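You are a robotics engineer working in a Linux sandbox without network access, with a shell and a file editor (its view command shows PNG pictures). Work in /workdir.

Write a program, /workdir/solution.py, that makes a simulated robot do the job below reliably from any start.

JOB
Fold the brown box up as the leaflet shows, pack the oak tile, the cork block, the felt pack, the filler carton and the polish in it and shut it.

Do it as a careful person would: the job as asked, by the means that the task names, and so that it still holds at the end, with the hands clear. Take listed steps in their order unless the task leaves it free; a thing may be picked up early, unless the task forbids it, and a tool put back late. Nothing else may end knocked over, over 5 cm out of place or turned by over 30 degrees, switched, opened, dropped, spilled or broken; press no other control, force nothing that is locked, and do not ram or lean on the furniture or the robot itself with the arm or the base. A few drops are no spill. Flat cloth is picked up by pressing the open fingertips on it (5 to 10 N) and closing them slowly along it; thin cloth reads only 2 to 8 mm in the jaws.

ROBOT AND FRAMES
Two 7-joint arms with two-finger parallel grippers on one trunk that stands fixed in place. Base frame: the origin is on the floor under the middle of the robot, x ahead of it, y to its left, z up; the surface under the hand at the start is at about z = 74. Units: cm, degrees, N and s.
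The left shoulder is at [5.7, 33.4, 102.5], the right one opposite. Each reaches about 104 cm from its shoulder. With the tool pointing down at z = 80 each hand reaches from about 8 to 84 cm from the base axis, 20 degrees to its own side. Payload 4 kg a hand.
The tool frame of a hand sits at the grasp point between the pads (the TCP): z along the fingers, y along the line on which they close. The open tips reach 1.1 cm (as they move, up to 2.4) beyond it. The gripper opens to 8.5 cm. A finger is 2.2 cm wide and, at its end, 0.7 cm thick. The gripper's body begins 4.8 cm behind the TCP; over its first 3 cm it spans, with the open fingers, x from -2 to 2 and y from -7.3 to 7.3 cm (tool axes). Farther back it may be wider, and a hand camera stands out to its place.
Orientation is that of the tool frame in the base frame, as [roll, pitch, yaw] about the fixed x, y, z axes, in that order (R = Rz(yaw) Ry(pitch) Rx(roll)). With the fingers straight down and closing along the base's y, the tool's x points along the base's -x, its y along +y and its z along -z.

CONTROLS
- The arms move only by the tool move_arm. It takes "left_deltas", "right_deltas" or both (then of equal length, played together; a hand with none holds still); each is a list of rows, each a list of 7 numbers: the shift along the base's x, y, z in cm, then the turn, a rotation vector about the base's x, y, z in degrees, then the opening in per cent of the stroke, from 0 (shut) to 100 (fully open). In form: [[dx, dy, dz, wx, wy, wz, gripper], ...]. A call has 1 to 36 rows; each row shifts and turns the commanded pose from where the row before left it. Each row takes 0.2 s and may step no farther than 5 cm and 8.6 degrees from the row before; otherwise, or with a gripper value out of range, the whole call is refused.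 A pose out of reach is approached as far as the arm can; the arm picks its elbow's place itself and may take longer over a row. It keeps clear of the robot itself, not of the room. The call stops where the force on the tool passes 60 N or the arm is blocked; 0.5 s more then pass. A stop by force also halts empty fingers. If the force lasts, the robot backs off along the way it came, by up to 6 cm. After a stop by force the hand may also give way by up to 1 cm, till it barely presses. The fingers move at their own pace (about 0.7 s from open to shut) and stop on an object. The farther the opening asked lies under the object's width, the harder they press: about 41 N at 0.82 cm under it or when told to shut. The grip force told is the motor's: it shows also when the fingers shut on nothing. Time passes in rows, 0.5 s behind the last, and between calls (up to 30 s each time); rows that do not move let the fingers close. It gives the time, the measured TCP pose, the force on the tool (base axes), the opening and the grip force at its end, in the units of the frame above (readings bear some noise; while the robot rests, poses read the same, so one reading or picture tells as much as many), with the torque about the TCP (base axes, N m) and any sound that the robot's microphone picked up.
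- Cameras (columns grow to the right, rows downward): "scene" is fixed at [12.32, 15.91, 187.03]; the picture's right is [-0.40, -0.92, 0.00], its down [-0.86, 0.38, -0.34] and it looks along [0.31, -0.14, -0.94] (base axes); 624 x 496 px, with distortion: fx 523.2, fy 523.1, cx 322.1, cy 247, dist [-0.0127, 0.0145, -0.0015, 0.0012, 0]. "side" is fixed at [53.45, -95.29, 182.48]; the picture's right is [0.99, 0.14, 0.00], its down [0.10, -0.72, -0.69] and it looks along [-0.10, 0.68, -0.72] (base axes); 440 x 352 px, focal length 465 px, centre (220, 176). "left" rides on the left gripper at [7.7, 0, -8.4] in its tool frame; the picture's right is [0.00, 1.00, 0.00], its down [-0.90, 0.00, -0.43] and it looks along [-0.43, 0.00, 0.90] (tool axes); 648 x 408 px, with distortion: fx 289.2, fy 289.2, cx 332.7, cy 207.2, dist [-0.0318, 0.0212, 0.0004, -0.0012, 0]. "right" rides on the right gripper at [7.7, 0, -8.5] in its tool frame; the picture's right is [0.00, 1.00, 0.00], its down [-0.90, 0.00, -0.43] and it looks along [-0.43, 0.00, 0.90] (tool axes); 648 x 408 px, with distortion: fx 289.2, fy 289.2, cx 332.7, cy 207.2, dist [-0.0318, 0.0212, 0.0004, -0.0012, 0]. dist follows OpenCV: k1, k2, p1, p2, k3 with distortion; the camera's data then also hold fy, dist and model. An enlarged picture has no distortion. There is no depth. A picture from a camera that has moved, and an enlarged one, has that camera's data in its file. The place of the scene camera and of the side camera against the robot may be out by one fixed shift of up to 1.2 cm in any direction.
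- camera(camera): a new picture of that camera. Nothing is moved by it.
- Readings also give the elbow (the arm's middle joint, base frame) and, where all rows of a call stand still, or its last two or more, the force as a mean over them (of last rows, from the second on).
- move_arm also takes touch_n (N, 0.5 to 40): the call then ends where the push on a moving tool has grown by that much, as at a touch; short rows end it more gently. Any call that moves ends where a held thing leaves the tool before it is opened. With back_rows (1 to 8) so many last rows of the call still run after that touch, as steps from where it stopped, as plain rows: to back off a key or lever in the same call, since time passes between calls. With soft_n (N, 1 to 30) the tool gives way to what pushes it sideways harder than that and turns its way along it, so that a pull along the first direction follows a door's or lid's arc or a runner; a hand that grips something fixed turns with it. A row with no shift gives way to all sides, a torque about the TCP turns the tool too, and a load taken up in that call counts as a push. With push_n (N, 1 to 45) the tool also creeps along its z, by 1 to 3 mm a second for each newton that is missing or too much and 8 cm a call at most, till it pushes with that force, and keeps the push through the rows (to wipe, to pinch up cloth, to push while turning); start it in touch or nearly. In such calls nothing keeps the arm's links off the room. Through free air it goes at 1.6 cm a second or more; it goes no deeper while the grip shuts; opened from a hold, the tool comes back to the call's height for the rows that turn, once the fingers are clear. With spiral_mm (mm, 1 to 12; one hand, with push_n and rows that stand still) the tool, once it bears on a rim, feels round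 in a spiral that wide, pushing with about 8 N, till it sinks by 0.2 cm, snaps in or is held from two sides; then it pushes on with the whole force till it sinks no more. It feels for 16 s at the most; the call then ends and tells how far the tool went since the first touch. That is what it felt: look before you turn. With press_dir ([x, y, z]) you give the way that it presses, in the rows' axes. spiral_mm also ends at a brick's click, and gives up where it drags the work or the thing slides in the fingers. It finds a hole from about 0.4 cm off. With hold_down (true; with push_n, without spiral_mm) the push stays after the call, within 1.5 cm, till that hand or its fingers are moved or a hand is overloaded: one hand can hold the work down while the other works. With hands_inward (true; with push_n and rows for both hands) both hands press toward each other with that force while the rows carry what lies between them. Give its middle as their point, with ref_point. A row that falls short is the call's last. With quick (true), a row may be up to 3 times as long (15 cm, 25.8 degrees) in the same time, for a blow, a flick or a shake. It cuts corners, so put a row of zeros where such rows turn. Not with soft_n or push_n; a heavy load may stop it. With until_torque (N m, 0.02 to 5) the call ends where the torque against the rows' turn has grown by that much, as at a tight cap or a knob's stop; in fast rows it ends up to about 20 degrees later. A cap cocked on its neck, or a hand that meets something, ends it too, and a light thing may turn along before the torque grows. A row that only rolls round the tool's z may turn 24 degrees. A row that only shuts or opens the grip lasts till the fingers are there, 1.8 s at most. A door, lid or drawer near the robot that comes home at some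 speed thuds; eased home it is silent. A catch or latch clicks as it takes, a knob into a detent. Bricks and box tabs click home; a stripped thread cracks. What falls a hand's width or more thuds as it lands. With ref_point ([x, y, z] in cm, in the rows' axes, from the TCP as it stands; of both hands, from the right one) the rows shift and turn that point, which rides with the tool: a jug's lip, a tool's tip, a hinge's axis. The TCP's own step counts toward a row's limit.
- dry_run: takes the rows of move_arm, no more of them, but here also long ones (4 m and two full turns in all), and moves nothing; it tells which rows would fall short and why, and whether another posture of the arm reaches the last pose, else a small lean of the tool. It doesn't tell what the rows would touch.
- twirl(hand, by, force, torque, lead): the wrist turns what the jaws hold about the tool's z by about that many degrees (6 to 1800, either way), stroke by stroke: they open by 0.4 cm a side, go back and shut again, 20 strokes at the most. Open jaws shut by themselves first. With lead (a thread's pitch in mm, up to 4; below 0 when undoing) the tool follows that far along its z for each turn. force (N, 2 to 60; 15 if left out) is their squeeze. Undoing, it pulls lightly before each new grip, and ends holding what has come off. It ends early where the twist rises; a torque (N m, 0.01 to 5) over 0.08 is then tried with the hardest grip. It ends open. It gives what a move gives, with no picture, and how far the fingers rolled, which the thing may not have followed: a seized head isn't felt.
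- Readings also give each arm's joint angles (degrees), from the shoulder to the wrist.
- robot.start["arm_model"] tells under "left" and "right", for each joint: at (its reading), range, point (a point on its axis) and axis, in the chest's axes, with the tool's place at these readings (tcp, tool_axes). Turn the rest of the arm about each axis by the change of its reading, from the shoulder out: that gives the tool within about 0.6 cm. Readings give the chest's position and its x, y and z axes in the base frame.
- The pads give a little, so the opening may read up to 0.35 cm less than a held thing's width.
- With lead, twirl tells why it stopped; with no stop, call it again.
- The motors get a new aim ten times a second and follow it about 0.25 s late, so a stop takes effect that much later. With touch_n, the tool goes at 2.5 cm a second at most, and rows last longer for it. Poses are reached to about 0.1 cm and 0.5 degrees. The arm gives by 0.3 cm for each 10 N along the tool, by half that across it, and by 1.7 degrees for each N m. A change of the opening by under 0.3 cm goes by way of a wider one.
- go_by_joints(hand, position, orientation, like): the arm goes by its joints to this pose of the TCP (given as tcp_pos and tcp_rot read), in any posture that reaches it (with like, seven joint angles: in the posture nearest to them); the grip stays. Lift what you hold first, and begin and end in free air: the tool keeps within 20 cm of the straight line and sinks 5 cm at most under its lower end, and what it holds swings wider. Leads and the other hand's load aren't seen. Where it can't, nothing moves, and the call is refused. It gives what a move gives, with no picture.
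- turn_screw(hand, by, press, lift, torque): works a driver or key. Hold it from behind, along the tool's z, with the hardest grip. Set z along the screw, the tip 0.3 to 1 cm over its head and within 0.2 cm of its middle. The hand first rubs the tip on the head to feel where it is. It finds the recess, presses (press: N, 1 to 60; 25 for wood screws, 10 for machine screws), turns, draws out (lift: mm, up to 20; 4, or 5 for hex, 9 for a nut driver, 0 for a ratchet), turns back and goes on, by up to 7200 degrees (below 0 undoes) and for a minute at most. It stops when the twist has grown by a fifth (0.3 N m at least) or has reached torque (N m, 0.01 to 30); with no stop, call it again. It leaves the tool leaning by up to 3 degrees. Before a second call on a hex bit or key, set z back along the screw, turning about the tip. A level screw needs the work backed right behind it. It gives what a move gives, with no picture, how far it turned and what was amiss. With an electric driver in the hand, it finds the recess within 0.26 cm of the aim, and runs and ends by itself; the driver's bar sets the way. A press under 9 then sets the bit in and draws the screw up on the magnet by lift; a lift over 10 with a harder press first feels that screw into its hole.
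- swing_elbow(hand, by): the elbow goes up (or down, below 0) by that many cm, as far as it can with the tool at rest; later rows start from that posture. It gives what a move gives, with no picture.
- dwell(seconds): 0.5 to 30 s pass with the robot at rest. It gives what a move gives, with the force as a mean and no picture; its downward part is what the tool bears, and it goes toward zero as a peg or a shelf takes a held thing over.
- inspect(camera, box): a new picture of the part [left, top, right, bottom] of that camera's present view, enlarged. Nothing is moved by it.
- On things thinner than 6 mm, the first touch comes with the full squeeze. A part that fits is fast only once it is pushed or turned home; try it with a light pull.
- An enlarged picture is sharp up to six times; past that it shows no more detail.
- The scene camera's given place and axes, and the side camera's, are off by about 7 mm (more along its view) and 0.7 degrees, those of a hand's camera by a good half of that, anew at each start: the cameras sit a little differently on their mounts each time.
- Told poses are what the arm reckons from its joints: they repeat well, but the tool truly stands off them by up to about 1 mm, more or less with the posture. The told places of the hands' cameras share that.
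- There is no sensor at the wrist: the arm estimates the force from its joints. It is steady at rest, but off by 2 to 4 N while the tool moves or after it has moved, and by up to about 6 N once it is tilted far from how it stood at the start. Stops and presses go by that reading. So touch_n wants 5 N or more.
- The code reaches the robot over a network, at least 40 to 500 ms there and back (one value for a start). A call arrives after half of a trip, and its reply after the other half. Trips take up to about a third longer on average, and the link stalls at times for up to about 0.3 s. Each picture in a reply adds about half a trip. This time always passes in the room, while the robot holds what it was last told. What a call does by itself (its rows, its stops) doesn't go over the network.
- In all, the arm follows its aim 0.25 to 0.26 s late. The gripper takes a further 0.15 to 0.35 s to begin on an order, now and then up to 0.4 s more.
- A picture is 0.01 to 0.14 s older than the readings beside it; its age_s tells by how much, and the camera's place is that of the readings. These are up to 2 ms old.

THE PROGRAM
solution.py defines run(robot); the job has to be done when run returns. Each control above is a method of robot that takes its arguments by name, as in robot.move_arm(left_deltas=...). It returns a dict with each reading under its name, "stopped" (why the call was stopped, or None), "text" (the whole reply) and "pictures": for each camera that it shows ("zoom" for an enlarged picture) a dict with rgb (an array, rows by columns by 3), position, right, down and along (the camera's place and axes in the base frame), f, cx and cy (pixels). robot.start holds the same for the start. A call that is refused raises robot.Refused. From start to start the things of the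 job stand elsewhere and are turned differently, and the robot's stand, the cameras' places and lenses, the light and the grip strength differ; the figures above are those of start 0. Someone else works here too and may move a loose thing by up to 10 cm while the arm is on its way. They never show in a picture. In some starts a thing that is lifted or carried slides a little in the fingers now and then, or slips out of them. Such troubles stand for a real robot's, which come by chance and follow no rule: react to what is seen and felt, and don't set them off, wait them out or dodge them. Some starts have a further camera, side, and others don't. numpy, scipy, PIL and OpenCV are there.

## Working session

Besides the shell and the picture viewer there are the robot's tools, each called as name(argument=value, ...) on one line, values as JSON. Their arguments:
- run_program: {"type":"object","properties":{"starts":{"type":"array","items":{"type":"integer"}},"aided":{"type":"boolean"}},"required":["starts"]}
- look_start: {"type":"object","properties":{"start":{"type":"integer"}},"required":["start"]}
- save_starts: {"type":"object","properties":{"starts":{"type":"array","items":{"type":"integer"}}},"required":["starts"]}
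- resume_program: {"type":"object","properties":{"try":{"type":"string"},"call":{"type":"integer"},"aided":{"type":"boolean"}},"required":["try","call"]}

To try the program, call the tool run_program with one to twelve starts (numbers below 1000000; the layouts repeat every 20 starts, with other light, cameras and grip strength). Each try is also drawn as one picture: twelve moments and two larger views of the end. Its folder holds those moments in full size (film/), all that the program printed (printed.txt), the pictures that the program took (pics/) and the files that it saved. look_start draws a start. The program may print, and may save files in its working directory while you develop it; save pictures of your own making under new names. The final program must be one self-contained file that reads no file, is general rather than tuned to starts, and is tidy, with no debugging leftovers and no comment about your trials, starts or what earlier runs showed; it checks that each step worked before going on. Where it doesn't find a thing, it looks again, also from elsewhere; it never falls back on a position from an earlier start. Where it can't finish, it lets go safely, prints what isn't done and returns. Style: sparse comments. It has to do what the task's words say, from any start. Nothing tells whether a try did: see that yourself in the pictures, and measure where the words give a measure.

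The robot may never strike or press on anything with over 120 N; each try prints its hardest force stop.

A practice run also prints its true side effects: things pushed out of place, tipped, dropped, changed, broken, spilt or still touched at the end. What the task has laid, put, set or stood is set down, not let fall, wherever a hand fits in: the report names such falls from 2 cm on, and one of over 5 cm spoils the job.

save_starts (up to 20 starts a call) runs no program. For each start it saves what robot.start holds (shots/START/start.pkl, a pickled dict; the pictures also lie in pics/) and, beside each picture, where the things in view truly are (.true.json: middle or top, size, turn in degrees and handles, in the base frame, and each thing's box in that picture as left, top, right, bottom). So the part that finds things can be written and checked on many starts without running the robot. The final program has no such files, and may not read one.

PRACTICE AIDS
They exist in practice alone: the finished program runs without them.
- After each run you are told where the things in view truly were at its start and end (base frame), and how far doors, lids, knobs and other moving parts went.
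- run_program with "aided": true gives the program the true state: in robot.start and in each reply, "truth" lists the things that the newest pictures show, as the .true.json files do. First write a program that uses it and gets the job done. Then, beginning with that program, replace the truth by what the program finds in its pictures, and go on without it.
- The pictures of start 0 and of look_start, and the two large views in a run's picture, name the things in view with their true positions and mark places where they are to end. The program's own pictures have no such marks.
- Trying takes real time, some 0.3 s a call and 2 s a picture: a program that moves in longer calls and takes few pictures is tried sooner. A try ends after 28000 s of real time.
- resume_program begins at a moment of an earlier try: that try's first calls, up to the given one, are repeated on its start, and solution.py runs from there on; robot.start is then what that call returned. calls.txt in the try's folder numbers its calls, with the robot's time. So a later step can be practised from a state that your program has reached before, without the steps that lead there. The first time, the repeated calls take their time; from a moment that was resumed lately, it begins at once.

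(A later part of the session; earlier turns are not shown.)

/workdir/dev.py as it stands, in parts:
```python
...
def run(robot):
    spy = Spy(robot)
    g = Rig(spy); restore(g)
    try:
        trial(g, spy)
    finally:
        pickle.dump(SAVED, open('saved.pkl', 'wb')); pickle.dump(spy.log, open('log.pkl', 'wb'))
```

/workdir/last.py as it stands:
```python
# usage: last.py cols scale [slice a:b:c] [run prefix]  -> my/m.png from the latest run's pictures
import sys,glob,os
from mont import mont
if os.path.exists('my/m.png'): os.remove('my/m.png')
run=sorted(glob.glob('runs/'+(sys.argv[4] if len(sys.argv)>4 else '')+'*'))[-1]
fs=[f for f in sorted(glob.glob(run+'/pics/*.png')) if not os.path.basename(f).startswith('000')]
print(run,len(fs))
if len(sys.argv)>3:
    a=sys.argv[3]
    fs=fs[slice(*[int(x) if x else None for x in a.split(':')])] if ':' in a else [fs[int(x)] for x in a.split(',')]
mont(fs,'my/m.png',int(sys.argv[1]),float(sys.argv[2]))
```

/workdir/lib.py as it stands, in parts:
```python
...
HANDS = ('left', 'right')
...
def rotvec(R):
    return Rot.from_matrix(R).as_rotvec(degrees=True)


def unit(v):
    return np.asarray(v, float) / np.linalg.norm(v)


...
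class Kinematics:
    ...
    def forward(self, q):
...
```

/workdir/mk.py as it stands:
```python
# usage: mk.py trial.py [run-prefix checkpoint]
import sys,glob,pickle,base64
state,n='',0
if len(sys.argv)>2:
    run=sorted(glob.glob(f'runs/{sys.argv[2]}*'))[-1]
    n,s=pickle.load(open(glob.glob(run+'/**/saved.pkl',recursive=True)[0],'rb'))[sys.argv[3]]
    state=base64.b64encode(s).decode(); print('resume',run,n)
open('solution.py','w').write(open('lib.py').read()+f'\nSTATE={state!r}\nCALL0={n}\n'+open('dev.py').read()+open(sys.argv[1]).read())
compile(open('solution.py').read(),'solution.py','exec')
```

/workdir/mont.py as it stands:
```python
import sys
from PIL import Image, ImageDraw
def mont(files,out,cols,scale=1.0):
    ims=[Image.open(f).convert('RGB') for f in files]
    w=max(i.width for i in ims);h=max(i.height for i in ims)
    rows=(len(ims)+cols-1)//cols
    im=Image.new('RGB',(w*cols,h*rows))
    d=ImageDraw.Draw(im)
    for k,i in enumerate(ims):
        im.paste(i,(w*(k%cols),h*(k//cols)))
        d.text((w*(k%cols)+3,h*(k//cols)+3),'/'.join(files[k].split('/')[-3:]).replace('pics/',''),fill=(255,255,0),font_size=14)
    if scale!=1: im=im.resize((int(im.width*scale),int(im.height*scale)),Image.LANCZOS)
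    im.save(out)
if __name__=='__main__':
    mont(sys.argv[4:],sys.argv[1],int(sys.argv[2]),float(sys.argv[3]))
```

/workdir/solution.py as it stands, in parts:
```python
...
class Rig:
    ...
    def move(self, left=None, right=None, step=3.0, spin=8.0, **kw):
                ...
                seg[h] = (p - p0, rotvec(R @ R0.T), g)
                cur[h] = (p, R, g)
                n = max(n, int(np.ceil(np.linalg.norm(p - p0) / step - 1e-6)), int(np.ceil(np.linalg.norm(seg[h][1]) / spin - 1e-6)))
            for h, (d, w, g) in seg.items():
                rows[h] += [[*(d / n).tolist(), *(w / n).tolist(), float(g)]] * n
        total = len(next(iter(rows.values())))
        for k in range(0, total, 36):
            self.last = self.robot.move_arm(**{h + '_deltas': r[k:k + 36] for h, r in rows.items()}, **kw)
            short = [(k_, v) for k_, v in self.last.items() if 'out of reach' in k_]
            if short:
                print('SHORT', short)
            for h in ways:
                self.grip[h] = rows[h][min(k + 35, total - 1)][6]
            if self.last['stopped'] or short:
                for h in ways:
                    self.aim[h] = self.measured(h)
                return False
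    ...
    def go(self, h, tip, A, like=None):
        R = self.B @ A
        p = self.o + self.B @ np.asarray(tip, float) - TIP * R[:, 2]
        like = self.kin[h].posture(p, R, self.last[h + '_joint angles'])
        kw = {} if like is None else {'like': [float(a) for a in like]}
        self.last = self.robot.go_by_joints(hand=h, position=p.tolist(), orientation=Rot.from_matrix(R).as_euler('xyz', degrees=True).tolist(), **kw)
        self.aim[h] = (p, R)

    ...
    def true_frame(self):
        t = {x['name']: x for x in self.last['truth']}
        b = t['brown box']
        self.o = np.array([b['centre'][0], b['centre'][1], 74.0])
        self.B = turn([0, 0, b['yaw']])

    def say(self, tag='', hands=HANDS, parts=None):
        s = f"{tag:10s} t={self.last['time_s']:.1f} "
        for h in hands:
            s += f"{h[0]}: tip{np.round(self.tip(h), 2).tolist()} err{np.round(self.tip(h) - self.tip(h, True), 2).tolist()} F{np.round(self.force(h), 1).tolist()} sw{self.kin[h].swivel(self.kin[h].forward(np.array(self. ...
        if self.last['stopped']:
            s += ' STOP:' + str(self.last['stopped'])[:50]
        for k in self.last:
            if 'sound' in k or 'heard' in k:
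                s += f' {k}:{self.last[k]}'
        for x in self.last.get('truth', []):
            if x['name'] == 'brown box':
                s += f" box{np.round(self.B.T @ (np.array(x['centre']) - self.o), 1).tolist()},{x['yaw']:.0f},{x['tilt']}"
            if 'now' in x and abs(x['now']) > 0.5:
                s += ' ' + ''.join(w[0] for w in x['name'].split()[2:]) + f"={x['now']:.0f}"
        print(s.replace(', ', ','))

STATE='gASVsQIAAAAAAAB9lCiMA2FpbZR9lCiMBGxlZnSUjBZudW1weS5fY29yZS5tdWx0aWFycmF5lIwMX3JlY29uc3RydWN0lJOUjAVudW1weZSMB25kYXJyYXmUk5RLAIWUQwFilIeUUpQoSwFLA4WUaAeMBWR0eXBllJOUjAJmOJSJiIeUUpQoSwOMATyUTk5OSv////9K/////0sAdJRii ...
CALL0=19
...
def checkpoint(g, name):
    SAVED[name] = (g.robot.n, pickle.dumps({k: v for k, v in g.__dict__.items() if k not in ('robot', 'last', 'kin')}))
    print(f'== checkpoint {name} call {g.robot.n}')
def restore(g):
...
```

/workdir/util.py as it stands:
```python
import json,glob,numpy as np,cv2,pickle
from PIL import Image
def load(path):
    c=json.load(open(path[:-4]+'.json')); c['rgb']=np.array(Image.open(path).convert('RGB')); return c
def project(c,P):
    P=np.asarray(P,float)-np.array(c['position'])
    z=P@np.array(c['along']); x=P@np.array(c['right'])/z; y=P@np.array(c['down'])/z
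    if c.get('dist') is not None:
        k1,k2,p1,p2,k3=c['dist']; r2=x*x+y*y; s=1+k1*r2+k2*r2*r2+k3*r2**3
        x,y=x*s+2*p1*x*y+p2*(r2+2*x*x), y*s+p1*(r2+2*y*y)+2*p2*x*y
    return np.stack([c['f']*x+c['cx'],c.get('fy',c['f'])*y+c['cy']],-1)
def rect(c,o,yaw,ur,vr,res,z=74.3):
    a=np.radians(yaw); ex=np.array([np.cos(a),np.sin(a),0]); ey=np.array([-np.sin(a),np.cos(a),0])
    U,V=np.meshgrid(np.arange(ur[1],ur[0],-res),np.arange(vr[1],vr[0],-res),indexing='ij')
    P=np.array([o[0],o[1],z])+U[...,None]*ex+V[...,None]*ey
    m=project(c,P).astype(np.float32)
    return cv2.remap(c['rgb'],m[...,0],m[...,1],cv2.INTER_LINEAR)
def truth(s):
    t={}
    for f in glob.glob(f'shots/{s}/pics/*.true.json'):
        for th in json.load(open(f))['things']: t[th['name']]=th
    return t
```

```bash
cd /workdir
cat > fitk.py <<'EOF'
from lib import *
import pickle,glob
from util import *
st=pickle.load(open('shots/6/start.pkl','rb'))
kin={h:Kinematics(st['arm_model'][h],np.array(st['chest position']),st['chest axes']) for h in HANDS}
A=[];b=[]
for f in glob.glob('runs/00[89]*/log.pkl')+glob.glob('runs/01[012]*/log.pkl'):
    for r in pickle.load(open(f,'rb')):
        for h in HANDS:
            F=np.r_[r[h+'_wrist_force'],r[h+'_torque']]
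            e=np.array(r[h+'_tcp_pos'])-r['aim'][h][0]
            if np.linalg.norm(F[:3])<8 or np.linalg.norm(e)<0.1 or (h=='right' and r['tag'] not in('down','lift','in')): continue
            t,T,pts,ax=kin[h].forward(np.array(r[h+'_joint angles']))
            J=np.vstack([np.cross(ax,t-pts).T/100,ax.T])
            w=rotvec(Rot.from_euler('xyz',r[h+'_tcp_rot'],degrees=True).as_matrix()@r['aim'][h][1].T)
            tau=J.T@F
            print(h[0],r['tag'],F,np.round(e,2),np.round(w,1),'fk',np.round(t-r[h+'_tcp_pos'],2))
            S=np.array([100]*3+[20]*3)[:,None]
            A.append(S*J*tau); b.append(np.r_[e,np.radians(w)*20])
A=np.vstack(A);b=np.concatenate(b)
c=np.linalg.lstsq(A,b,rcond=None)[0]; print(1/c, np.std(A@c-b))
A2=np.c_[A[:,:4].sum(1),A[:,4:].sum(1)]; c=np.linalg.lstsq(A2,b,rcond=None)[0]; print(1/c,np.std(A2@c-b))
# leaflet
def ray(c,px):
    return np.array(c['position']),unit(np.array(c['along'])+(px[0]-c['cx'])/c['f']*np.array(c['right'])+(px[1]-c['cy'])/c['f']*np.array(c['down']))
c=load('shots/0/pics/000_scene.png')
def hit(px,z=74):
    o,d=ray(c,px); return o+d*(z-o[2])/d[2]
bl,br=hit((212,185)),hit((385,152)); e=unit(br-bl); print(bl,br,np.linalg.norm(br-bl))
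for px,b0 in (((177,61),bl),((381,25),br)):
    o,d=ray(c,px); print(o+d*((b0-o)@e)/(d@e))
EOF
python3 fitk.py
```

```text
r down [-1.70e+00 -1.90e+00  3.38e+01 -4.10e-01  1.40e-01 -3.00e-02] [0.62 0.19 2.74] [-0.  -1.  -0.5] fk [ 0.05  0.   -0.06]
l in [-1.28e+01  2.20e+00  6.50e+00 -4.00e-02  1.00e-02 -1.10e-01] [-0.74 -0.05  0.1 ] [ 0.1  0.9 -0.3] fk [-0.    0.04 -0.05]
r in [-1.60e+00 -2.30e+00  3.33e+01 -3.80e-01  1.20e-01 -1.00e-02] [0.62 0.19 2.74] [-0.  -1.  -0.5] fk [ 0.11  0.06 -0.01]
l in [-15.8    3.7    5.6   -0.15   0.33   0.07] [-1.07 -0.04 -0.06] [ 0.4  1.4 -0.4] fk [ 0.01  0.07 -0.07]
r in [ 3.6  -1.2  30.4  -0.46 -0.19  0.15] [1.01 0.15 2.72] [ 0.2 -1.2 -0.3] fk [0.07 0.08 0.  ]
l arc5 [-13.     2.9    0.5   -0.19   0.63   0.09] [-1.07 -0.04 -0.32] [ 0.5  1.4 -0.4] fk [-0.02  0.02 -0.02]
l arc9 [-12.9    1.6   -1.3   -0.03   0.52   0.04] [-1.04 -0.02 -0.35] [ 0.4  1.4 -0.4] fk [ 0.03  0.03 -0.01]
l arc13 [-13.2    1.9   -2.3   -0.08   0.4    0.05] [-1.02 -0.01 -0.3 ] [ 0.5  1.4 -0.4] fk [ 0.04  0.04 -0.05]
l arc18 [-13.9    2.    -2.1    0.06   0.26   0.05] [-1.01 -0.02 -0.35] [ 0.4  1.3 -0.4] fk [ 0.08  0.03 -0.02]
l arc24 [-13.8    2.1   -0.5   -0.02   0.27   0.03] [-0.97 -0.   -0.34] [ 0.4  1.3 -0.3] fk [ 0.04  0.   -0.02]
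l arc30 [-13.6    3.8   -1.    -0.06   0.31  -0.06] [-0.85 -0.02 -0.22] [ 0.2  1.1 -0.3] fk [ 0.08  0.05 -0.02]
l down [1.3  1.7  8.4  0.18 0.41 0.15] [-0.02 -0.04  0.26] [ 0.2 -0.2  0.1] fk [ 0.   -0.   -0.04]
r down [-3.6  -4.1  32.8  -0.38 -0.47  0.13] [0.61 0.19 2.59] [-0.2 -1.8  0.3] fk [-0.07  0.01 -0.12]
l lift [-15.1    4.4    4.3    0.05   0.11   0.07] [-0.98  0.14 -0.07] [ 0.6  1.  -0.2] fk [ 0.07  0.04 -0.04]
r lift [ 3.4  -1.   29.5  -0.41 -0.7   0.1 ] [1.05 0.11 2.58] [ 0.  -2.2  0.2] fk [ 0.07  0.07 -0.05]
l 90 [-8.2   7.3  27.   -0.08 -0.05  0.07] [-0.13  0.03  1.26] [ 0.1 -0.7 -0.1] fk [ 0.07 -0.02 -0.01]
l 150 [-9.    1.8  12.5   0.18  0.17  0.25] [-0.31  0.04  0.4 ] [ 0.1  0.2 -0.2] fk [ 0.02 -0.05 -0.03]
l 170 [-16.7    8.3   26.4    0.15   0.13   0.18] [-0.51  0.05  1.13] [ 0.3  0.1 -0.1] fk [ 0.04  0.03 -0.08]
[  788.46191625   520.65419238   567.72953671 -3591.05921777
   180.27667009   184.6439959    -47.52727664] 0.1354478083152946
[710.76824257 475.23155729] 0.21651094341716556
[75.134853   17.24030023 74.        ] [ 66.56197126 -24.79459162  74.        ] 42.90019154158598
[90.95930516 14.01295383 98.96047568]
[ 81.42662074 -27.82618933 100.29608638]
```

```bash
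cd /workdir
cat > lib.py <<'EOF'
import itertools

import cv2
import numpy as np
from scipy.optimize import least_squares
from scipy.spatial.transform import Rotation as Rot

HANDS = ('left', 'right')
OTHER = {'left': 'right', 'right': 'left'}
OUTWARD = {'left': 1.0, 'right': -1.0}
U, V, UP = np.eye(3)

TIP = 2.4
TIP_TO_WRIST = 33.4
UPPER_ARM, FOREARM = 42.1, 31.4
REACH = 71.0
SWIVEL = 32.0
JOINT_STIFFNESS = np.array([700.0] * 4 + [400.0] * 3)
PAD = np.array([[x, y, 0.0] for x in (-1.1, 1.1) for y in (-0.72, 0.72)])
# Spheres round the shut hand: place from the finger tips in tool axes, and radius.
HAND_SHAPE = np.array([[0, 0, -1.3, 1.4], [0, 0, -3.5, 1.9], [0, 1.6, -6, 2.2], [0, -1.6, -6, 2.2], [0, 4, -9, 2.5],
                       [0, -4, -9, 2.5], [0, 0, -11, 4], [7.7, 0, -11.5, 2.6], [0, 0, -16, 4.4], [5.5, 2.8, -18.5, 2.8],
                       [5.5, -2.8, -18.5, 2.8], [0, 0, -22, 4.6], [0, 0, -28, 4.8], [0, 0, -33.4, 5.8]])


class Trouble(Exception):
    pass


def turn(vec):
    return Rot.from_rotvec(np.asarray(vec, float), degrees=True).as_matrix()


def rotvec(R):
    return Rot.from_matrix(R).as_rotvec(degrees=True)


def unit(v):
    return np.asarray(v, float) / np.linalg.norm(v)


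def cos(deg):
    return np.cos(np.radians(deg))


def sin(deg):
    return np.sin(np.radians(deg))


def heading(deg):
    return np.array([cos(deg), sin(deg), 0.0])


def bearing(v):
    return np.degrees(np.arctan2(v[1], v[0]))


def attitude(cam, lean=(0.0, 0.0)):
    """Fingers down, the camera toward the heading cam, the wrist leaning by the level vector lean (degrees)."""
    x = heading(cam)
    return turn([-lean[1], lean[0], 0]) @ np.column_stack([x, np.cross(x, UP), -UP])


class Arm:
    def __init__(self, model, chest, axes):
        axes = np.array(axes, float).T
        self.at = np.array(model['at'], float)
        self.lo, self.hi = np.array(model['range'], float).T
        self.point = np.array(model['point']) @ axes.T + chest
        self.axis = np.array([unit(axes @ a) for a in model['axis']])
        self.tcp = axes @ model['tcp'] + chest
        self.tool = Rot.from_matrix(axes @ np.array(model['tool_axes']).T).as_matrix()
        self.shoulder = np.append(self.point[0][:2], self.point[1][2])
        self.side = np.sign(self.shoulder[1])

    def forward(self, q):
        R, t = np.eye(3), np.zeros(3)
        points, axes = [], []
        for a, c, step in zip(self.axis, self.point, turn(self.axis * (q - self.at)[:, None])):
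            points.append(R @ c + t)
            axes.append(R @ a)
            t = t + R @ (c - step @ c)
            R = R @ step
        return R @ self.tcp + t, R @ self.tool, np.array(points), np.array(axes)

    def compliance(self, q):
        """How far the finger tips give, in cm per newton."""
        p, R, points, axes = self.forward(q)
        J = np.cross(axes, p + TIP * R[:, 2] - points).T
        return (J / JOINT_STIFFNESS) @ J.T / 100

    def elbow_axes(self, wrist):
        line = unit(wrist - self.shoulder)
        out = unit([-line[1], line[0], 0])
        return line, np.cross(line, out), self.side * out

    def swivel(self, q):
        """The elbow's angle round the line from shoulder to wrist: 0 is up, outward is positive."""
        points = self.forward(q)[2]
        _, up, out = self.elbow_axes(points[5])
        return bearing([(points[3] - self.shoulder) @ up, (points[3] - self.shoulder) @ out])

    def sketch(self, tip, R, swivel=SWIVEL):
        """Stretch, wrist bend, wrist roll and enclosing spheres of the arm at a pose."""
        z = R[:, 2]
        wrist = tip - TIP_TO_WRIST * z
        stretch = np.linalg.norm(wrist - self.shoulder)
        line, up, out = self.elbow_axes(wrist)
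        along = min((stretch ** 2 + UPPER_ARM ** 2 - FOREARM ** 2) / (2 * stretch), UPPER_ARM)
        elbow = self.shoulder + along * line + np.sqrt(UPPER_ARM ** 2 - along ** 2) * (cos(swivel) * up + sin(swivel) * out)
        fore = unit(wrist - elbow)
        bend = np.degrees(np.arccos(np.clip(fore @ z, -1, 1)))
        roll = -bearing(fore @ R)
        links = [elbow + s * (end - elbow) for end in (wrist, self.shoulder) for s in (0.0, 0.25, 0.5, 0.75)]
        centres = np.vstack([tip + HAND_SHAPE[:, :3] @ R.T, links])
        return stretch, bend, roll, np.column_stack([centres, np.append(HAND_SHAPE[:, 3], [5.8] * len(links))])

    def solve(self, p, R, swivel, q):
        q = np.array(q, float)
        for _ in range(60):
            t, T, points, axes = self.forward(q)
            err = np.append(p - t, 20 * np.radians(rotvec(R @ T.T)))
            now = self.swivel(q)
            if np.linalg.norm(err) < 0.1 and abs(swivel - now) < 2:
                q = (q + 180) % 360 - 180
                return q if np.all((q > self.lo) & (q < self.hi)) else None
            J = np.vstack([np.cross(axes, t - points).T, 20 * axes.T])
            dq = np.degrees(J.T @ np.linalg.solve(J @ J.T + 0.5 * np.eye(6), err))
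            null = np.linalg.svd(J)[2][-1]
            slope = self.swivel(q + null) - now
            dq += null * np.clip((swivel - now) * slope / (slope ** 2 + 0.002), -15, 15)
            q += dq * min(1.0, 35 / np.abs(dq).max())
        return None


def gap(a, b):
    return (np.linalg.norm(a[:, None, :3] - b[None, :, :3], axis=2) - a[:, None, 3] - b[None, :, 3]).min()


class Rig:
    """Both hands, moved by the point of their shut finger tips in the frame of the box."""

    def __init__(self, robot):
        self.robot = robot
        self.last = start = robot.start
        self.arm = {h: Arm(start['arm_model'][h], np.array(start['chest position']), start['chest axes']) for h in HANDS}
        self.aim = {h: self.measured(h) for h in HANDS}
        self.grip = {h: 100.0 for h in HANDS}
        self.origin = np.array([0.0, 0.0, 74.0])
        self.axes = np.eye(3)
        self.heard = ''

    def measured(self, hand):
        return (np.array(self.last[hand + '_tcp_pos'], float),
                Rot.from_euler('xyz', self.last[hand + '_tcp_rot'], degrees=True).as_matrix())

    def joints(self, hand):
        return np.array(self.last[hand + '_joint angles'], float)

    def to_base(self, p):
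        return self.origin + np.asarray(p, float) @ self.axes.T

    def to_box(self, p):
        return (np.asarray(p, float) - self.origin) @ self.axes

    def tip(self, hand):
        p, R = self.measured(hand)
        return self.to_box(p + TIP * R[:, 2])

    def aimed(self, hand):
        p, R = self.aim[hand]
        return self.to_box(p + TIP * R[:, 2])

    def att(self, hand):
        return self.axes.T @ self.aim[hand][1]

    def force(self, hand):
        return np.array(self.last[hand + '_wrist_force'], float) @ self.axes

    def give(self, hand):
        return self.axes.T @ self.arm[hand].compliance(self.joints(hand)) @ self.axes

    def sketch(self, hand, tip, A):
        return self.arm[hand].sketch(self.to_base(tip), self.axes @ A)

    def move(self, ways, step=3.0, rest=0, **options):
        """Runs each hand through its waypoints (tip, attitude, opening), of which the last two may be left out."""
        rows = {h: [] for h in ways}
        now = {h: self.aim[h] + (self.grip[h],) for h in ways}
        for i in range(max(map(len, ways.values())) + rest):
            legs, n = {}, 1
            for h, way in ways.items():
                point = way[min(i, len(way) - 1)]
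                tip, A, grip = ((point if isinstance(point, tuple) else (point,)) + (None, None))[:3]
                p0, R0, grip0 = now[h]
                R = R0 if A is None else self.axes @ A
                now[h] = (self.to_base(tip) - TIP * R[:, 2], R, grip0 if grip is None else float(grip))
                shift, spin = now[h][0] - p0, rotvec(R @ R0.T)
                rolls = np.linalg.norm(shift) + np.linalg.norm(np.cross(spin, R[:, 2])) < 1e-6
                n = max(n, int(np.ceil(max(np.linalg.norm(shift) / step, np.linalg.norm(spin) / (23.0 if rolls else 8.0)))))
                legs[h] = np.append(shift, spin)
            for h in ways:
                rows[h] += [(legs[h] / n).round(6).tolist() + [now[h][2]]] * n
        for k in range(0, len(rows[next(iter(ways))]), 36):
            part = {h: rows[h][k:k + 36] for h in ways}
            self.last = self.robot.move_arm(**{h + '_deltas': part[h] for h in ways}, **options)
            self.grip.update({h: part[h][-1][6] for h in ways})
            if self.last['stopped'] or any('out of reach' in key for key in self.last):
                self.aim.update({h: self.measured(h) for h in ways})
                return False
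        self.aim.update({h: now[h][:2] for h in ways})
        return True

    def set_elbow(self, hand, swivel=SWIVEL):
        p, R = self.aim[hand]
        like = self.arm[hand].solve(p, R, swivel, self.joints(hand))
        if like is not None:
            angles = Rot.from_matrix(R).as_euler('xyz', degrees=True)
            try:
                self.last = self.robot.go_by_joints(hand=hand, position=p.tolist(), orientation=angles.tolist(), like=like.tolist())
            except self.robot.Refused:
                pass

EOF
cat > job.py <<'EOF'

CARD = 0.3
SIDE_U, WALL_V, EAR_V, WALL = 10.15, 10.66, 10.32, 4.9
INNER_EDGE = 20.9
LID_V, FLAP_V, WING_U = 15.55, 35.85, 9.7
WING, FLAP = 4.1, 3.95
CRUISE = 9.0


def leading_point(A, way):
    """The lowest point of the pads' edge that leads when they go that way."""
    corners = PAD @ A.T
    a, b = corners[np.argsort(corners @ way)[2:]]
    share = np.clip(0.5 + (a[2] - b[2]) / 0.3, 0, 1)
    return a + share * (b - a)


def sole(A):
    return (PAD @ A.T)[:, 2].min()


class Job(Rig):
    def __init__(self, robot):
        super().__init__(robot)
        self.holding = None
        self.leaflet = None

    def strain(self, hand, points, A):
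        """How ill an attitude suits these tip places (0 is well), and the arm's spheres at each."""
        cost, shapes = 0.0, []
        for p in points:
            stretch, bend, roll, shape = self.sketch(hand, p, A)
            cost = max(cost, 30 * max(0, stretch - REACH) + max(0, stretch - 66) + 3 * max(0, abs(roll) - 148)
                       + 5 * max(0, bend - 108) + 3 * max(0, 22 - bend) + 25 * max(0, 2.0 - self.leaflet_gap(shape)))
            shapes.append(shape)
        return cost, np.vstack(shapes)

    def leaflet_gap(self, shape):
        if self.leaflet is None:
            return np.inf
        return gap(shape, self.leaflet)

    def roll_to(self, hand, tip, A):
        """The turn about the tool's z from the present attitude to A, the way that the wrist can go."""
        now = self.att(hand)
        upright = turn(rotvec_between(now[:, 2], A[:, 2])) @ now
        roll = bearing(A[:, 0] @ upright)
        wanted = self.sketch(hand, tip, A)[2] - self.joints(hand)[6] * OUTWARD[hand]
        return roll + 360 * round((wanted - roll) / 360)

    def rank(self, hand, options):
        ranked = []
        for cost, points, A, tag in options:
            strain, shape = self.strain(hand, points, A)
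            ranked.append((cost + strain + 0.03 * abs(self.roll_to(hand, points[0], A)), points, A, tag, shape))
        return sorted(ranked, key=lambda r: r[0])

    def plan_pair(self, works, hold_spots):
        """Picks a working hand's way from works, and where and how the other hand holds the card down meanwhile."""
        best = (np.inf,)
        for hand, options in works.items():
            holder = OTHER[hand]
            holds = {}
            for cost, points, A, tag, shape in self.rank(hand, options)[:12]:
                if cost > best[0]:
                    break
                if tag not in holds:
                    leans = [np.array([a, OUTWARD[holder] * b]) for a in (-24, -16, -8, 0, 8) for b in (0, 8, 16, 24, 30)]
                    holds[tag] = self.rank(holder, [(extra + 0.015 * lean @ lean, [np.array(spot, float)], attitude(cam, lean), None)
                                                    for extra, spot in hold_spots(holder, tag)
                                                    for cam in (0, 90, 180, 270) for lean in leans])
                for more, spots, B, _, other in holds[tag]:
                    if cost + more > best[0]:
                        break
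                    total = cost + more + 15 * max(0, 3.0 - gap(shape, other))
                    if total < best[0]:
                        best = (total, hand, A, tag, spots[0], B)
        self.note('plan', best)
        return best[1:]

    def rise(self, hands=HANDS, height=CRUISE):
        ways = {h: [self.tip(h), np.append(self.tip(h)[:2], height)] for h in hands if self.aimed(h)[2] < height - 0.5}
        if ways:
            self.move(ways, step=4.0)
        for h in hands:
            if np.linalg.norm(self.tip(h) - self.aimed(h)) > 0.5:
                self.aim[h] = self.measured(h)

    def travel(self, goals, height=CRUISE):
        """Takes hands over the work to their goals (tip, attitude, opening), apart from each other while they turn."""
        self.rise(list(goals), height)
        begin = {h: (self.aimed(h), self.att(h)) for h in HANDS}
        rolls = {h: self.roll_to(h, *goals[h][:2]) for h in goals}
        turns = int(np.ceil(max(map(abs, rolls.values())) / 46 - 0.3))
        for apart in (0, 6, 12, 20):
            ways = {}
            for h, (tip, A, grip) in goals.items():
                p, A0 = begin[h]
                via = p + OUTWARD[h] * apart * V
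                over = np.append(tip[:2], max(tip[2], height))
                A1 = A0 @ turn(rolls[h] * UP) if turns else A0
                ways[h] = [(via, A0, grip)] + [(via, A0 @ turn(rolls[h] * (k + 1) / turns * UP)) for k in range(turns)]
                ways[h] += [(via + s * (over - via), turn(s * rotvec(A @ A1.T)) @ A1) for s in (1 / 3, 2 / 3, 1)] + [(tip, A)]
            count = len(next(iter(ways.values())))
            least = min(gap(*[self.sketch(h, *(ways[h][i][:2] if h in ways else begin[h]))[3] for h in HANDS]) for i in range(1, count - 2))
            if least > 2.5:
                break
        arrived = self.move(ways, step=4.5)
        for h in goals:
            if not arrived or abs(self.arm[h].swivel(self.joints(h)) - SWIVEL) > 14:
                self.note('elbow', h, self.arm[h].swivel(self.joints(h)))
                self.set_elbow(h)
        return arrived

    def reach(self, goals, height=CRUISE):
        for _ in range(3):
            if self.travel(goals, height):
                return
        raise Trouble('a hand cannot get to its place')

    def press_point(self, hand, spot, push):
        return np.append(spot[:2], CARD - sole(self.att(hand))) + self.give(hand) @ push

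    def take_places(self, hand, start, A, spot, B, grip=0):
        self.reach({hand: (np.append(start[:2], CRUISE - 2), A, grip), OTHER[hand]: (np.append(spot[:2], CRUISE - 2), B, 0)})

    def lift_edge(self, hand, spot, hinge, out, width, angle, push, heave):
        """Presses the finger tips against a flat panel's edge and takes it up by friction."""
        A, holder = self.att(hand), OTHER[hand]
        lead = leading_point(A, -out)
        lead[2] = sole(A)
        edge = hinge + width * out - lead
        self.move({hand: [edge + 0.7 * out + 0.8 * UP], holder: [self.press_point(holder, spot, np.zeros(3)) + 0.8 * UP]})
        C = self.give(hand)
        self.move({hand: [edge + 0.7 * out - 0.15 * UP], holder: [self.press_point(holder, spot, -2 * UP),
                                                                  self.press_point(holder, spot, 0.4 * push * out - 38 * UP)]}, step=0.8)
        self.say('down')
        self.move({hand: [edge - 0.1 * UP - 0.2 * out, edge - 0.2 * out - C @ (push * out)]}, step=0.7, rest=1)
        self.say('in')
        arc = []
        for a in np.linspace(0, angle, 7):
            ray, normal = cos(a) * out + sin(a) * UP, cos(a) * UP - sin(a) * out
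            arc.append(hinge + (width - 0.2) * ray - lead + C @ (heave * min(1, a / 6) * normal - push * ray))
        self.move({hand: arc[1:]}, step=1.5, rest=1)
        self.say('lift')

    def carry_point(self, hand, C, hinge, out, width, angle, below, push=0.0, heave=0.0):
        """The tip's place while a panel at that angle lies on the side of the fingers, below cm over their end."""
        A = self.att(hand)
        ray, normal = cos(angle) * out + sin(angle) * UP, cos(angle) * UP - sin(angle) * out
        shank = -A[:, 2]
        shank = unit((shank @ out) * out + shank[2] * UP)
        rim = hinge + CARD / 2 * (UP - normal) + width * ray
        return rim - below * (shank if shank @ normal > 0 else ray) - leading_point(A, -out) + C @ (heave * normal - push * ray)

    def fold_panel(self, name, hinges, out, width, angle, seconds, hold_spots, hands=HANDS):
        """Lifts a flat panel and bends it past upright, so that it stays up when it has sprung back."""
        along = np.cross(UP, out)
        works = {h: [(extra + 0.6 * abs(inward) + 0.03 * inward ** 2 + 0.02 * side ** 2,
                      [hinge + (width + 1.8) * out, hinge + (width + 1.8) * out + 7 * UP, hinge + out + 3.5 * UP, hinge - 2 * out + UP],
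                      attitude(bearing(out) + flip, side * along - inward * out), i)
                     for i, (extra, hinge) in enumerate(hinges) for flip in (0, 180)
                     for inward in (0, 4, 8, 12, 16, 20) for side in (-22, -15, -8, 0, 8, 15, 22)] for h in hands}
        hand, A, i, spot, B = self.plan_pair(works, lambda holder, i: hold_spots(holder, hinges[i][1]))
        hinge = hinges[i][1]
        self.take_places(hand, hinge + (width + 1.8) * out, A, spot, B)
        self.lift_edge(hand, spot, hinge, out, width, 48, 15, 5)
        C = self.give(hand)

        def at(a, *forces):
            return self.carry_point(hand, C, hinge, out, width, a, 1.1, *forces)
        low = np.append((at(16) + 0.5 * out)[:2], 0.2 - sole(A))
        way = [self.tip(hand), at(45) + 0.9 * out + UP, low + 1.5 * UP + 0.3 * out, low]
        way += [at(a, np.interp(a, [45, 90], [6, 0]), np.interp(a, [20, 35], [1, 5])) for a in np.linspace(21, angle, 9)]
        self.move({hand: way}, step=1.8, rest=int(seconds / 0.2))
        self.say('fold', [hand])
        self.move({hand: [at(a) for a in np.linspace(angle, 0.45 * angle, 5)[1:]]})
        self.say('rel', [])

    def fold_ears(self, end):
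        """Sweeps both ears at one end round their creases, into the box."""
        hand = 'left' if end > 0 else 'right'
        holder = OTHER[hand]
        points = [np.array([side * u, end * v, 3.0]) for side in (1, -1) for u, v in ((13.0, 14.0), (8.5, 6.5))]
        leans = [np.array([a, end * b]) for a in (-28, -22, -16, -8, 0) for b in (0, 8, 16)]
        works = {hand: [(0.02 * lean @ lean, points, attitude(cam, lean), 0) for cam in (0, 90, 180, 270) for lean in leans]}
        _, A, _, spot, B = self.plan_pair(works, lambda *_: [(0, [0, -end * 7.0, 0])])
        for side in (1, -1):
            way = []
            for a in np.linspace(-8, 165, 11):
                ray, normal = cos(a) * end * V - sin(a) * side * U, -sin(a) * end * V - cos(a) * side * U
                hinge = np.array([side * (SIDE_U + 0.6), end * EAR_V, 3.4])
                stout = max((PAD @ A.T @ normal).max(), 1.4 * abs(A[:, 1] @ normal)) + abs(A[:, 2] @ normal)
                way.append(hinge + 3.7 * ray - (stout + CARD / 2) * normal + A[:, 2])
            way[0] = way[0] + 0.5 * side * U
            if side > 0:
                self.take_places(hand, way[0], A, spot, B)
                self.move({hand: [way[0]], holder: [self.press_point(holder, spot, np.zeros(3)) + 0.8 * UP]})
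                self.move({holder: [self.press_point(holder, spot, -2 * UP), self.press_point(holder, spot, -28 * UP)]}, step=0.8)
            else:
                self.move({hand: [np.append(way[0][:2], 8.0), way[0]]})
            self.move({hand: way}, rest=14)
            self.say('ear', [hand])
            self.move({hand: way[-3:2:-2] + [np.append(way[4][:2], 8.0)]})
            self.say('rel', [])

    def fold_sides(self):
        for side in (-1, 1):
            hinges = [(0.3 * abs(v), np.array([side * SIDE_U, v, 0.0])) for v in (-7, 0, 7)]
            self.fold_panel('side', hinges, side * U, WALL, 134, 3.5,
                            lambda holder, hinge: [(0, [-side * 5.0, np.clip(hinge[1] + 2 * OUTWARD[holder], -8, 8), 0])])
EOF
cat > dev.py <<'EOF'

# ---- development harness ----
import pickle, base64, traceback, time
class Spy:
    def __init__(self, robot):
        self.robot, self.start, self.Refused = robot, robot.start, robot.Refused
        self.n = CALL0; self.truth = robot.start.get('truth', []); self.log = []; self.shots = []
    def __getattr__(self, name):
        f = getattr(self.robot, name)
        def call(**kw):
            self.n += 1
            try: r = f(**kw)
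            except self.Refused as e:
                print('REFUSED', self.n, name, str(e)[:200]); raise
            if 'truth' in r: self.truth = r['truth']
            for k, v in r.items():
                if 'out of reach' in k: print('SHORT', self.n, k[:5], v)
                if 'sound' in k or 'hear' in k or 'micro' in k: print('SOUND', self.n, k, v)
            if r.get('stopped'): print('STOP', self.n, r['stopped'][:110])
            return r
        return call
SAVED = {}
def checkpoint(g, name):
    SAVED[name] = (g.robot.n, pickle.dumps({k: v for k, v in g.__dict__.items() if k not in ('robot', 'last', 'arm')}))
    print(f'== checkpoint {name} call {g.robot.n}')
def restore(g):
    if STATE: g.__dict__.update(pickle.loads(base64.b64decode(STATE)))
def true_frame(self):
    b = {x['name']: x for x in self.robot.truth}['brown box']
    self.origin = np.array([b['centre'][0], b['centre'][1], 74.0])
    self.axes = turn([0, 0, b['yaw']])
def fmt(x):
    if isinstance(x, np.ndarray) and x.shape == (3, 3):
        w = rotvec_between(UP, -x[:, 2]); return f"A({bearing((turn(-w) @ x)[:, 0]):.0f};{w[1]:.0f},{-w[0]:.0f})"
    if isinstance(x, np.ndarray): return str(np.round(x, 2).tolist()).replace(' ', '')
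    if isinstance(x, (tuple, list)): return '(' + ' '.join(map(fmt, x)) + ')'
    if isinstance(x, dict): return '{' + ' '.join(f'{k}:{fmt(v)}' for k, v in x.items()) + '}'
    if isinstance(x, float): return f'{x:.2f}'
    return str(x)
def say(self, tag='', hands=HANDS):
    self.robot.log.append(dict(tag=tag, n=self.robot.n, aim=dict(self.aim), o=self.origin, B=self.axes, **{k: v for k, v in self.last.items() if k not in ('pictures', 'text')}))
    s = f"{tag} #{self.robot.n} t={self.last['time_s']:.0f} "
    for h in hands:
        s += f"{h[0]}:{fmt(self.tip(h))} e{fmt((self.tip(h) - self.aimed(h)).round(1))} F{np.round(self.force(h)).astype(int).tolist()} "
    for x in self.robot.truth:
        if x['name'] == 'brown box':
            s += f"box{fmt(self.to_box(x['centre']).round(1)[:2])},{x['yaw'] - bearing(self.axes[:, 0]):.1f}" + (f" TILT{x['tilt']}" if x['tilt'] else '')
        if 'now' in x and abs(x['now']) > 1.5:
            s += ' ' + ''.join(w[0] for w in x['name'].split()[2:]) + f"={x['now']:.0f}"
    print(s.replace(', ', ','))
Rig.say = say; Rig.true_frame = true_frame
Rig.note = lambda self, *a: print(' '.join(map(fmt, a)))
Rig.checkpoint = checkpoint
def run(robot):
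    spy = Spy(robot)
    g = Job(spy); restore(g)
    try:
        trial(g, spy)
    finally:
        pickle.dump(SAVED, open('saved.pkl', 'wb')); pickle.dump(spy.log, open('log.pkl', 'wb'))
EOF
python3 - <<'EOF'
s=open('lib.py').read()
s=s.replace('''def cos(deg):''','''def rotvec_between(a, b):
    axis = np.cross(a, b)
    size = np.linalg.norm(axis)
    return axis * np.degrees(np.arctan2(size, a @ b)) / max(size, 1e-12)


def cos(deg):''')
open('lib.py','w').write(s)
s=open('mk.py').read()
s=s.replace("open('lib.py').read()+","open('lib.py').read()+open('vis.py').read()+open('job.py').read()+")
open('mk.py','w').write(s)
EOF
touch vis.py
cat > fake.py <<'EOF'
# kinematic stand-in for the robot: min-norm IK, no contacts
import pickle,numpy as np,sys
from util import truth
class Fake:
    class Refused(Exception): pass
    def __init__(s,S,start):
        s.S=S; s.start=pickle.load(open(f'shots/{start}/start.pkl','rb')); s.start['truth']=list(truth(start).values())
        st=s.start; s.t=0
        s.arm={h:S.Arm(st['arm_model'][h],np.array(st['chest position']),st['chest axes']) for h in S.HANDS}
        s.q={h:s.arm[h].at.copy() for h in S.HANDS}
        s.cmd={h:list(s.arm[h].forward(s.q[h])[:2]) for h in S.HANDS}; s.w={h:8.5 for h in S.HANDS}
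    def reply(s,extra={}):
        S=s.S; r=dict(stopped=None,text='',time_s=s.t,truth=[x for x in s.start['truth']],pictures={},**extra)
        for h in S.HANDS:
            p,R,_,_=s.arm[h].forward(s.q[h])
            r.update({h+'_tcp_pos':p,h+'_tcp_rot':S.Rot.from_matrix(R).as_euler('xyz',degrees=True),h+'_wrist_force':[0,0,0],h+'_joint angles':s.q[h].copy(),h+'_width':s.w[h]})
        return r
    def track(s,h):
        a=s.arm[h]; q=s.q[h]; p,R=s.cmd[h]
        for _ in range(30):
            t,T,pts,ax=a.forward(q); err=np.r_[p-t,20*np.radians(s.S.rotvec(R@T.T))]
            if np.linalg.norm(err)<0.01: break
            J=np.vstack([np.cross(ax,t-pts).T,20*ax.T])
            q=np.clip(q+np.degrees(J.T@np.linalg.solve(J@J.T+1*np.eye(6),err)),a.lo,a.hi)
        s.q[h]=q; return np.linalg.norm(err)
    def move_arm(s,**kw):
        hs=[h for h in s.S.HANDS if h+'_deltas' in kw]; extra={}
        for i in range(len(kw[hs[0]+'_deltas'])):
            s.t+=0.2
            for h in hs:
                r=kw[h+'_deltas'][i]; s.cmd[h]=[s.cmd[h][0]+r[:3],s.S.turn(r[3:6])@s.cmd[h][1]]; s.w[h]=r[6]*0.085
                e=s.track(h)
                if e>0.3: extra[h+' out of reach']=f'row {i} {e:.1f} {np.round(s.q[h])}'
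            sh=[]
            for h in s.S.HANDS:
                p,R,_,_=s.arm[h].forward(s.q[h]); sh.append(s.arm[h].sketch(p+2.4*R[:,2],R,s.arm[h].swivel(s.q[h]))[3])
            if s.S.gap(*sh)<1: print('   CLOSE',round(s.S.gap(*sh),1))
        if extra:
            for h in hs: s.cmd[h]=list(s.arm[h].forward(s.q[h])[:2])
        s.t+=0.65
        return s.reply(extra)
    def go_by_joints(s,hand,position,orientation,like):
        s.t+=1+np.abs(s.q[hand]-like).max()/18
        s.q[hand]=np.array(like); s.cmd[hand]=[np.array(position),s.S.Rot.from_euler('xyz',orientation,degrees=True).as_matrix()]; s.track(hand)
        return s.reply()
    def dwell(s,seconds): s.t+=seconds; return s.reply()
    def camera(s,camera): return {'pictures':{camera:s.start['pictures'][camera]}}
    def inspect(s,camera,box): return {'pictures':{'zoom':s.start['pictures'][camera]}}
if __name__=='__main__':
    import solution as S,time
    for st in sys.argv[1:]:
        t=time.time(); f=Fake(S,int(st)); g=S.Job(S.Spy(f)); 
        if len(sys.argv)>2: S.Rig.say=lambda *a,**k:None
        print('START',st); S.trial(g,g.robot); print('cpu',round(time.time()-t,1),'sim',round(f.t))
EOF
cat > e1.py <<'EOF'
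def trial(g,robot):
    g.true_frame()
    g.fold_sides(); checkpoint(g,'sides'); g.true_frame()
    g.fold_ears(-1); checkpoint(g,'fe'); g.true_frame()
    g.fold_ears(1); checkpoint(g,'be')
    robot.inspect(camera='side',box=[170,100,330,230])
EOF
python3 mk.py e1.py; python3 fake.py 6 13 15
```

```text
START 6
plan (4.08 left A(-180;-0,-0) 1 [5.0,-2.0,0.0] A(90;-0,-8))
plan (10.27 right A(0;-0,-8) 0 [-5.0,-5.0,0.0] A(180;-0,-0))
elbow right 3.18
== checkpoint sides call 16
plan (0.00 right A(0;-0,-0) 0 [0.0,7.0,0.0] A(180;-0,-0))
== checkpoint fe call 25
plan (5.42 left A(180;-8,-0) 0 [0.0,-7.0,0.0] A(0;-0,-8))
== checkpoint be call 34
cpu 1.0 sim 89
START 13
plan (4.94 left A(-180;-0,8) 1 [5.0,-2.0,0.0] A(-90;-0,-8))
elbow right -15.41
plan (4.96 right A(0;-0,-8) 1 [-5.0,2.0,0.0] A(180;-8,-0))
elbow right 56.90
== checkpoint sides call 17
plan (3.61 right A(0;-0,-0) 0 [0.0,7.0,0.0] A(180;-8,8))
== checkpoint fe call 26
plan (18.50 left A(180;-28,-0) 0 [0.0,-7.0,0.0] A(0;-0,-8))
== checkpoint be call 35
cpu 1.0 sim 94
START 15
plan (4.56 left A(-180;-0,-0) 1 [5.0,-2.0,0.0] A(90;-0,-8))
plan (13.25 right A(0;-0,-15) 0 [-5.0,-5.0,0.0] A(180;-0,-0))
elbow right 9.09
== checkpoint sides call 16
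plan (2.24 right A(0;-0,-8) 0 [0.0,7.0,0.0] A(180;-8,-0))
== checkpoint fe call 25
plan (10.18 left A(-90;-8,8) 0 [0.0,-7.0,0.0] A(0;-8,-8))
== checkpoint be call 34
cpu 1.1 sim 89
```

run_program(starts=[6], aided=true)

```text
start 6: the program ran to its end; ended at 99 s after 37 calls; force stops 0; side effects: kit box is still touched; picture: runs/013_start6/film.png
truly, at the start (base frame, cm): brown box middle [56.0, 3.6, 74.1], turned -7.0 degrees; oak tile middle [70.5, 50.8, 74.9], turned 162.0 degrees; brown box inside top [56.0, 3.8, 74.3], turned -7.0 degrees; cork block middle [50.4, 53.1, 74.9], turned 1.0 degrees; felt pack middle [41.2, -23.9, 74.9], turned -175.0 degrees; filler carton middle [61.7, -33.3, 74.8], turned -79.0 degrees; polish middle [43.1, -35.5, 74.9], turned -130.0 degrees; brown box left lid wing middle [47.8, 31.0, 74.1], turned to 0.0 degrees (shut 90.0, open 0.0); brown box lid middle [59.3, 29.2, 74.1], turned to 0.0 degrees (shut 90.0, open 0.0); brown box left back ear middle [45.2, 18.2, 74.1], turned to 0.0 degrees (shut 90.0, open 0.0); brown box left front ear middle [41.8, -7.9, 74.1], turned to -0.0 degrees (shut 90.0, open 0.0); brown box back wall middle [57.7, 16.7, 74.1], turned to -0.0 degrees (shut 90.0, open 0.0); brown box inner wall middle [53.7, -14.9, 74.1], turned to 0.0 degrees (shut 90.0, open 0.0); brown box lid flap middle [60.8, 41.2, 74.1], turned to 0.0 degrees (shut 90.0, open 0.0); brown box wall top middle [54.0, -12.1, 74.1], turned to 0.0 degrees (shut 90.0, open 0.0); brown box front wall middle [54.4, -9.4, 74.1], turned to -0.0 degrees (shut 90.0, open 0.0)
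truly, at the end (base frame, cm): brown box middle [52.3, 3.1, 74.1], turned 1.0 degrees; oak tile middle [70.5, 50.8, 74.9], turned 162.0 degrees; brown box inside top [52.3, 3.3, 74.3], turned 1.0 degrees; cork block middle [50.4, 53.1, 74.9], turned 1.0 degrees; felt pack middle [41.2, -23.9, 74.9], turned -175.0 degrees; polish middle [43.1, -35.5, 74.9], turned -130.0 degrees; brown box front wall middle [52.4, -10.0, 74.2], turned to 0.0 degrees (shut 90.0, open 0.0); brown box right front ear middle [61.0, -7.1, 77.7], turned to 89.7 degrees (shut 90.0, open 0.0); brown box wall top middle [52.4, -12.8, 74.2], turned to -0.0 degrees (shut 90.0, open 0.0); brown box left front ear middle [44.1, -7.3, 77.5], turned to 89.0 degrees (shut 90.0, open 0.0); brown box back wall middle [52.2, 16.3, 74.2], turned to 0.1 degrees (shut 90.0, open 0.0); brown box left back ear middle [41.2, 16.1, 76.4], turned to -0.0 degrees (shut 90.0, open 0.0); brown box inner wall middle [52.5, -15.5, 74.2], turned to -0.0 degrees (shut 90.0, open 0.0); brown box right side middle [63.6, 3.2, 76.3], turned to 62.8 degrees (shut 90.0, open 0.0); brown box left side middle [41.3, 3.0, 76.5], turned to 69.8 degrees (shut 90.0, open 0.0); brown box lid middle [52.1, 28.9, 74.2], turned to -0.1 degrees (shut 90.0, open 0.0)
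truly, parts that move: brown box left lid wing turns from 90 (shut) to 0 (open) degrees: 0 at the start, 0 to 0 on the way, 0 at the end; brown box lid turns from 90 (shut) to 0 (open) degrees: 0 at the start, -0.1 to 0 on the way, -0.1 at the end; brown box left back ear turns from 90 (shut) to 0 (open) degrees: 0 at the start, 0 to 0 on the way, -0 at the end; brown box left front ear turns from 90 (shut) to 0 (open) degrees: -0 at the start, -0.1 to 158.8 on the way, 89 at the end; brown box back wall turns from 90 (shut) to 0 (open) degrees: -0 at the start, -0 to 0.3 on the way, 0.1 at the end; brown box inner wall turns from 90 (shut) to 0 (open) degrees: 0 at the start, 0 to 0 on the way, -0 at the end; brown box lid flap turns from 90 (shut) to 0 (open) degrees: 0 at the start, 0 to 0 on the way, 0 at the end; brown box wall top turns from 90 (shut) to 0 (open) degrees: 0 at the start, 0 to 0 on the way, -0 at the end
plan (4.08 left A(-180;-0,-0) 1 [5.0,-2.0,0.0] A(90;-0,-8))
elbow right -19.35
down #4 t=13 l:[-16.88,-0.08,0.04] e[-0.0,-0.1,0.2] F[0,1,6] r:[4.74,-2.2,0.39] e[1.6,0.8,2.7] F[13,5,29] box[-0.1,-0.0],0.0
in #5 t=14 l:[-16.29,-0.1,0.06] e[-1.4,-0.1,-0.3] F[-19,-1,3] r:[4.73,-2.2,0.39] e[1.5,0.8,2.7] F[13,5,29] box[-0.1,-0.0],0.0
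lift #6 t=16 l:[-14.54,0.1,3.58] e[-1.0,-0.0,0.0] F[-15,3,7] r:[4.92,-2.35,0.4] e[1.7,0.7,2.8] F[13,3,29] box[0.2,-0.1],-1.0 ls=45
fold #7 t=23 l:[-8.81,-0.21,3.05] e[-0.3,-0.3,0.1] F[-5,-2,4] box[-0.1,-0.1],-1.0 ls=134
rel #8 t=25 box[-0.1,-0.1],-1.0 ls=75
plan (10.27 right A(0;-0,-8) 0 [-5.0,-5.0,0.0] A(180;-0,-0))
elbow right -21.77
down #13 t=36 l:[-5.12,-4.99,0.29] e[0.5,-0.9,1.7] F[3,-6,26] r:[16.83,-6.3,0.04] e[-0.0,-0.0,0.1] F[-1,1,4] box[-0.4,-0.2],-2.0 ls=75
in #14 t=37 l:[-5.13,-4.98,0.29] e[0.5,-0.8,1.7] F[2,-6,26] r:[15.62,-6.22,0.05] e[1.0,-0.5,0.5] F[11,-3,5] box[-0.4,-0.2],-2.0 ls=75
lift #15 t=39 l:[-5.52,-4.8,0.3] e[0.1,-0.7,1.7] F[-5,-1,29] r:[14.11,-6.17,3.16] e[1.2,-0.2,0.8] F[15,0,4] box[-0.8,-0.1],-2.0 rs=39 ls=75
fold #16 t=46 r:[8.47,-6.16,3.17] e[0.2,0.1,0.5] F[3,1,6] box[-0.8,-0.1],-2.0 rs=123 ls=75
rel #17 t=48 box[-0.7,-0.1],-2.0 rs=69 ls=75
== checkpoint sides call 17
plan (0.12 right A(0;-0,-0) 0 [0.0,7.0,0.0] A(180;-0,-0))
ear #22 t=59 r:[8.4,-7.1,2.44] e[-0.0,0.0,0.0] F[-3,-1,0] box[-0.2,0.1],0.0 rfe=160 rs=62 ls=75
rel #23 t=61 box[-0.2,0.1],0.0 rfe=90 ls=75 rs=62
ear #25 t=69 r:[-8.44,-7.03,2.49] e[-0.0,0.1,0.1] F[0,0,0] box[-0.2,0.1],0.0 lfe=159 ls=70 rs=62
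rel #26 t=71 box[-0.2,0.1],0.0 lfe=89 ls=70 rs=62
== checkpoint fe call 26
plan (5.53 left A(-90;-0,8) 0 [0.0,-7.0,0.0] A(0;-0,-8))
elbow left -7.51
ear #32 t=87 l:[9.47,9.51,4.19] e[1.2,2.5,1.8] F[5,27,26] box[-2.1,-2.1],3.0 rfe=90 lfe=89 rs=74 ls=70
rel #33 t=88 box[-2.7,-1.0],10.0 rfe=90 lfe=89 rs=63 ls=70
ear #35 t=97 l:[-8.38,7.04,2.4] e[-0.1,0.0,-0.0] F[2,1,0] box[-2.7,-1.0],10.0 rfe=90 lfe=89 ls=70 rs=63
rel #36 t=98 box[-2.7,-1.0],10.0 rfe=90 lfe=89 rs=63 ls=70
== checkpoint be call 36
```

```bash
cd /workdir; python3 last.py 1 1.5
```

```text
runs/013_start6 1
```

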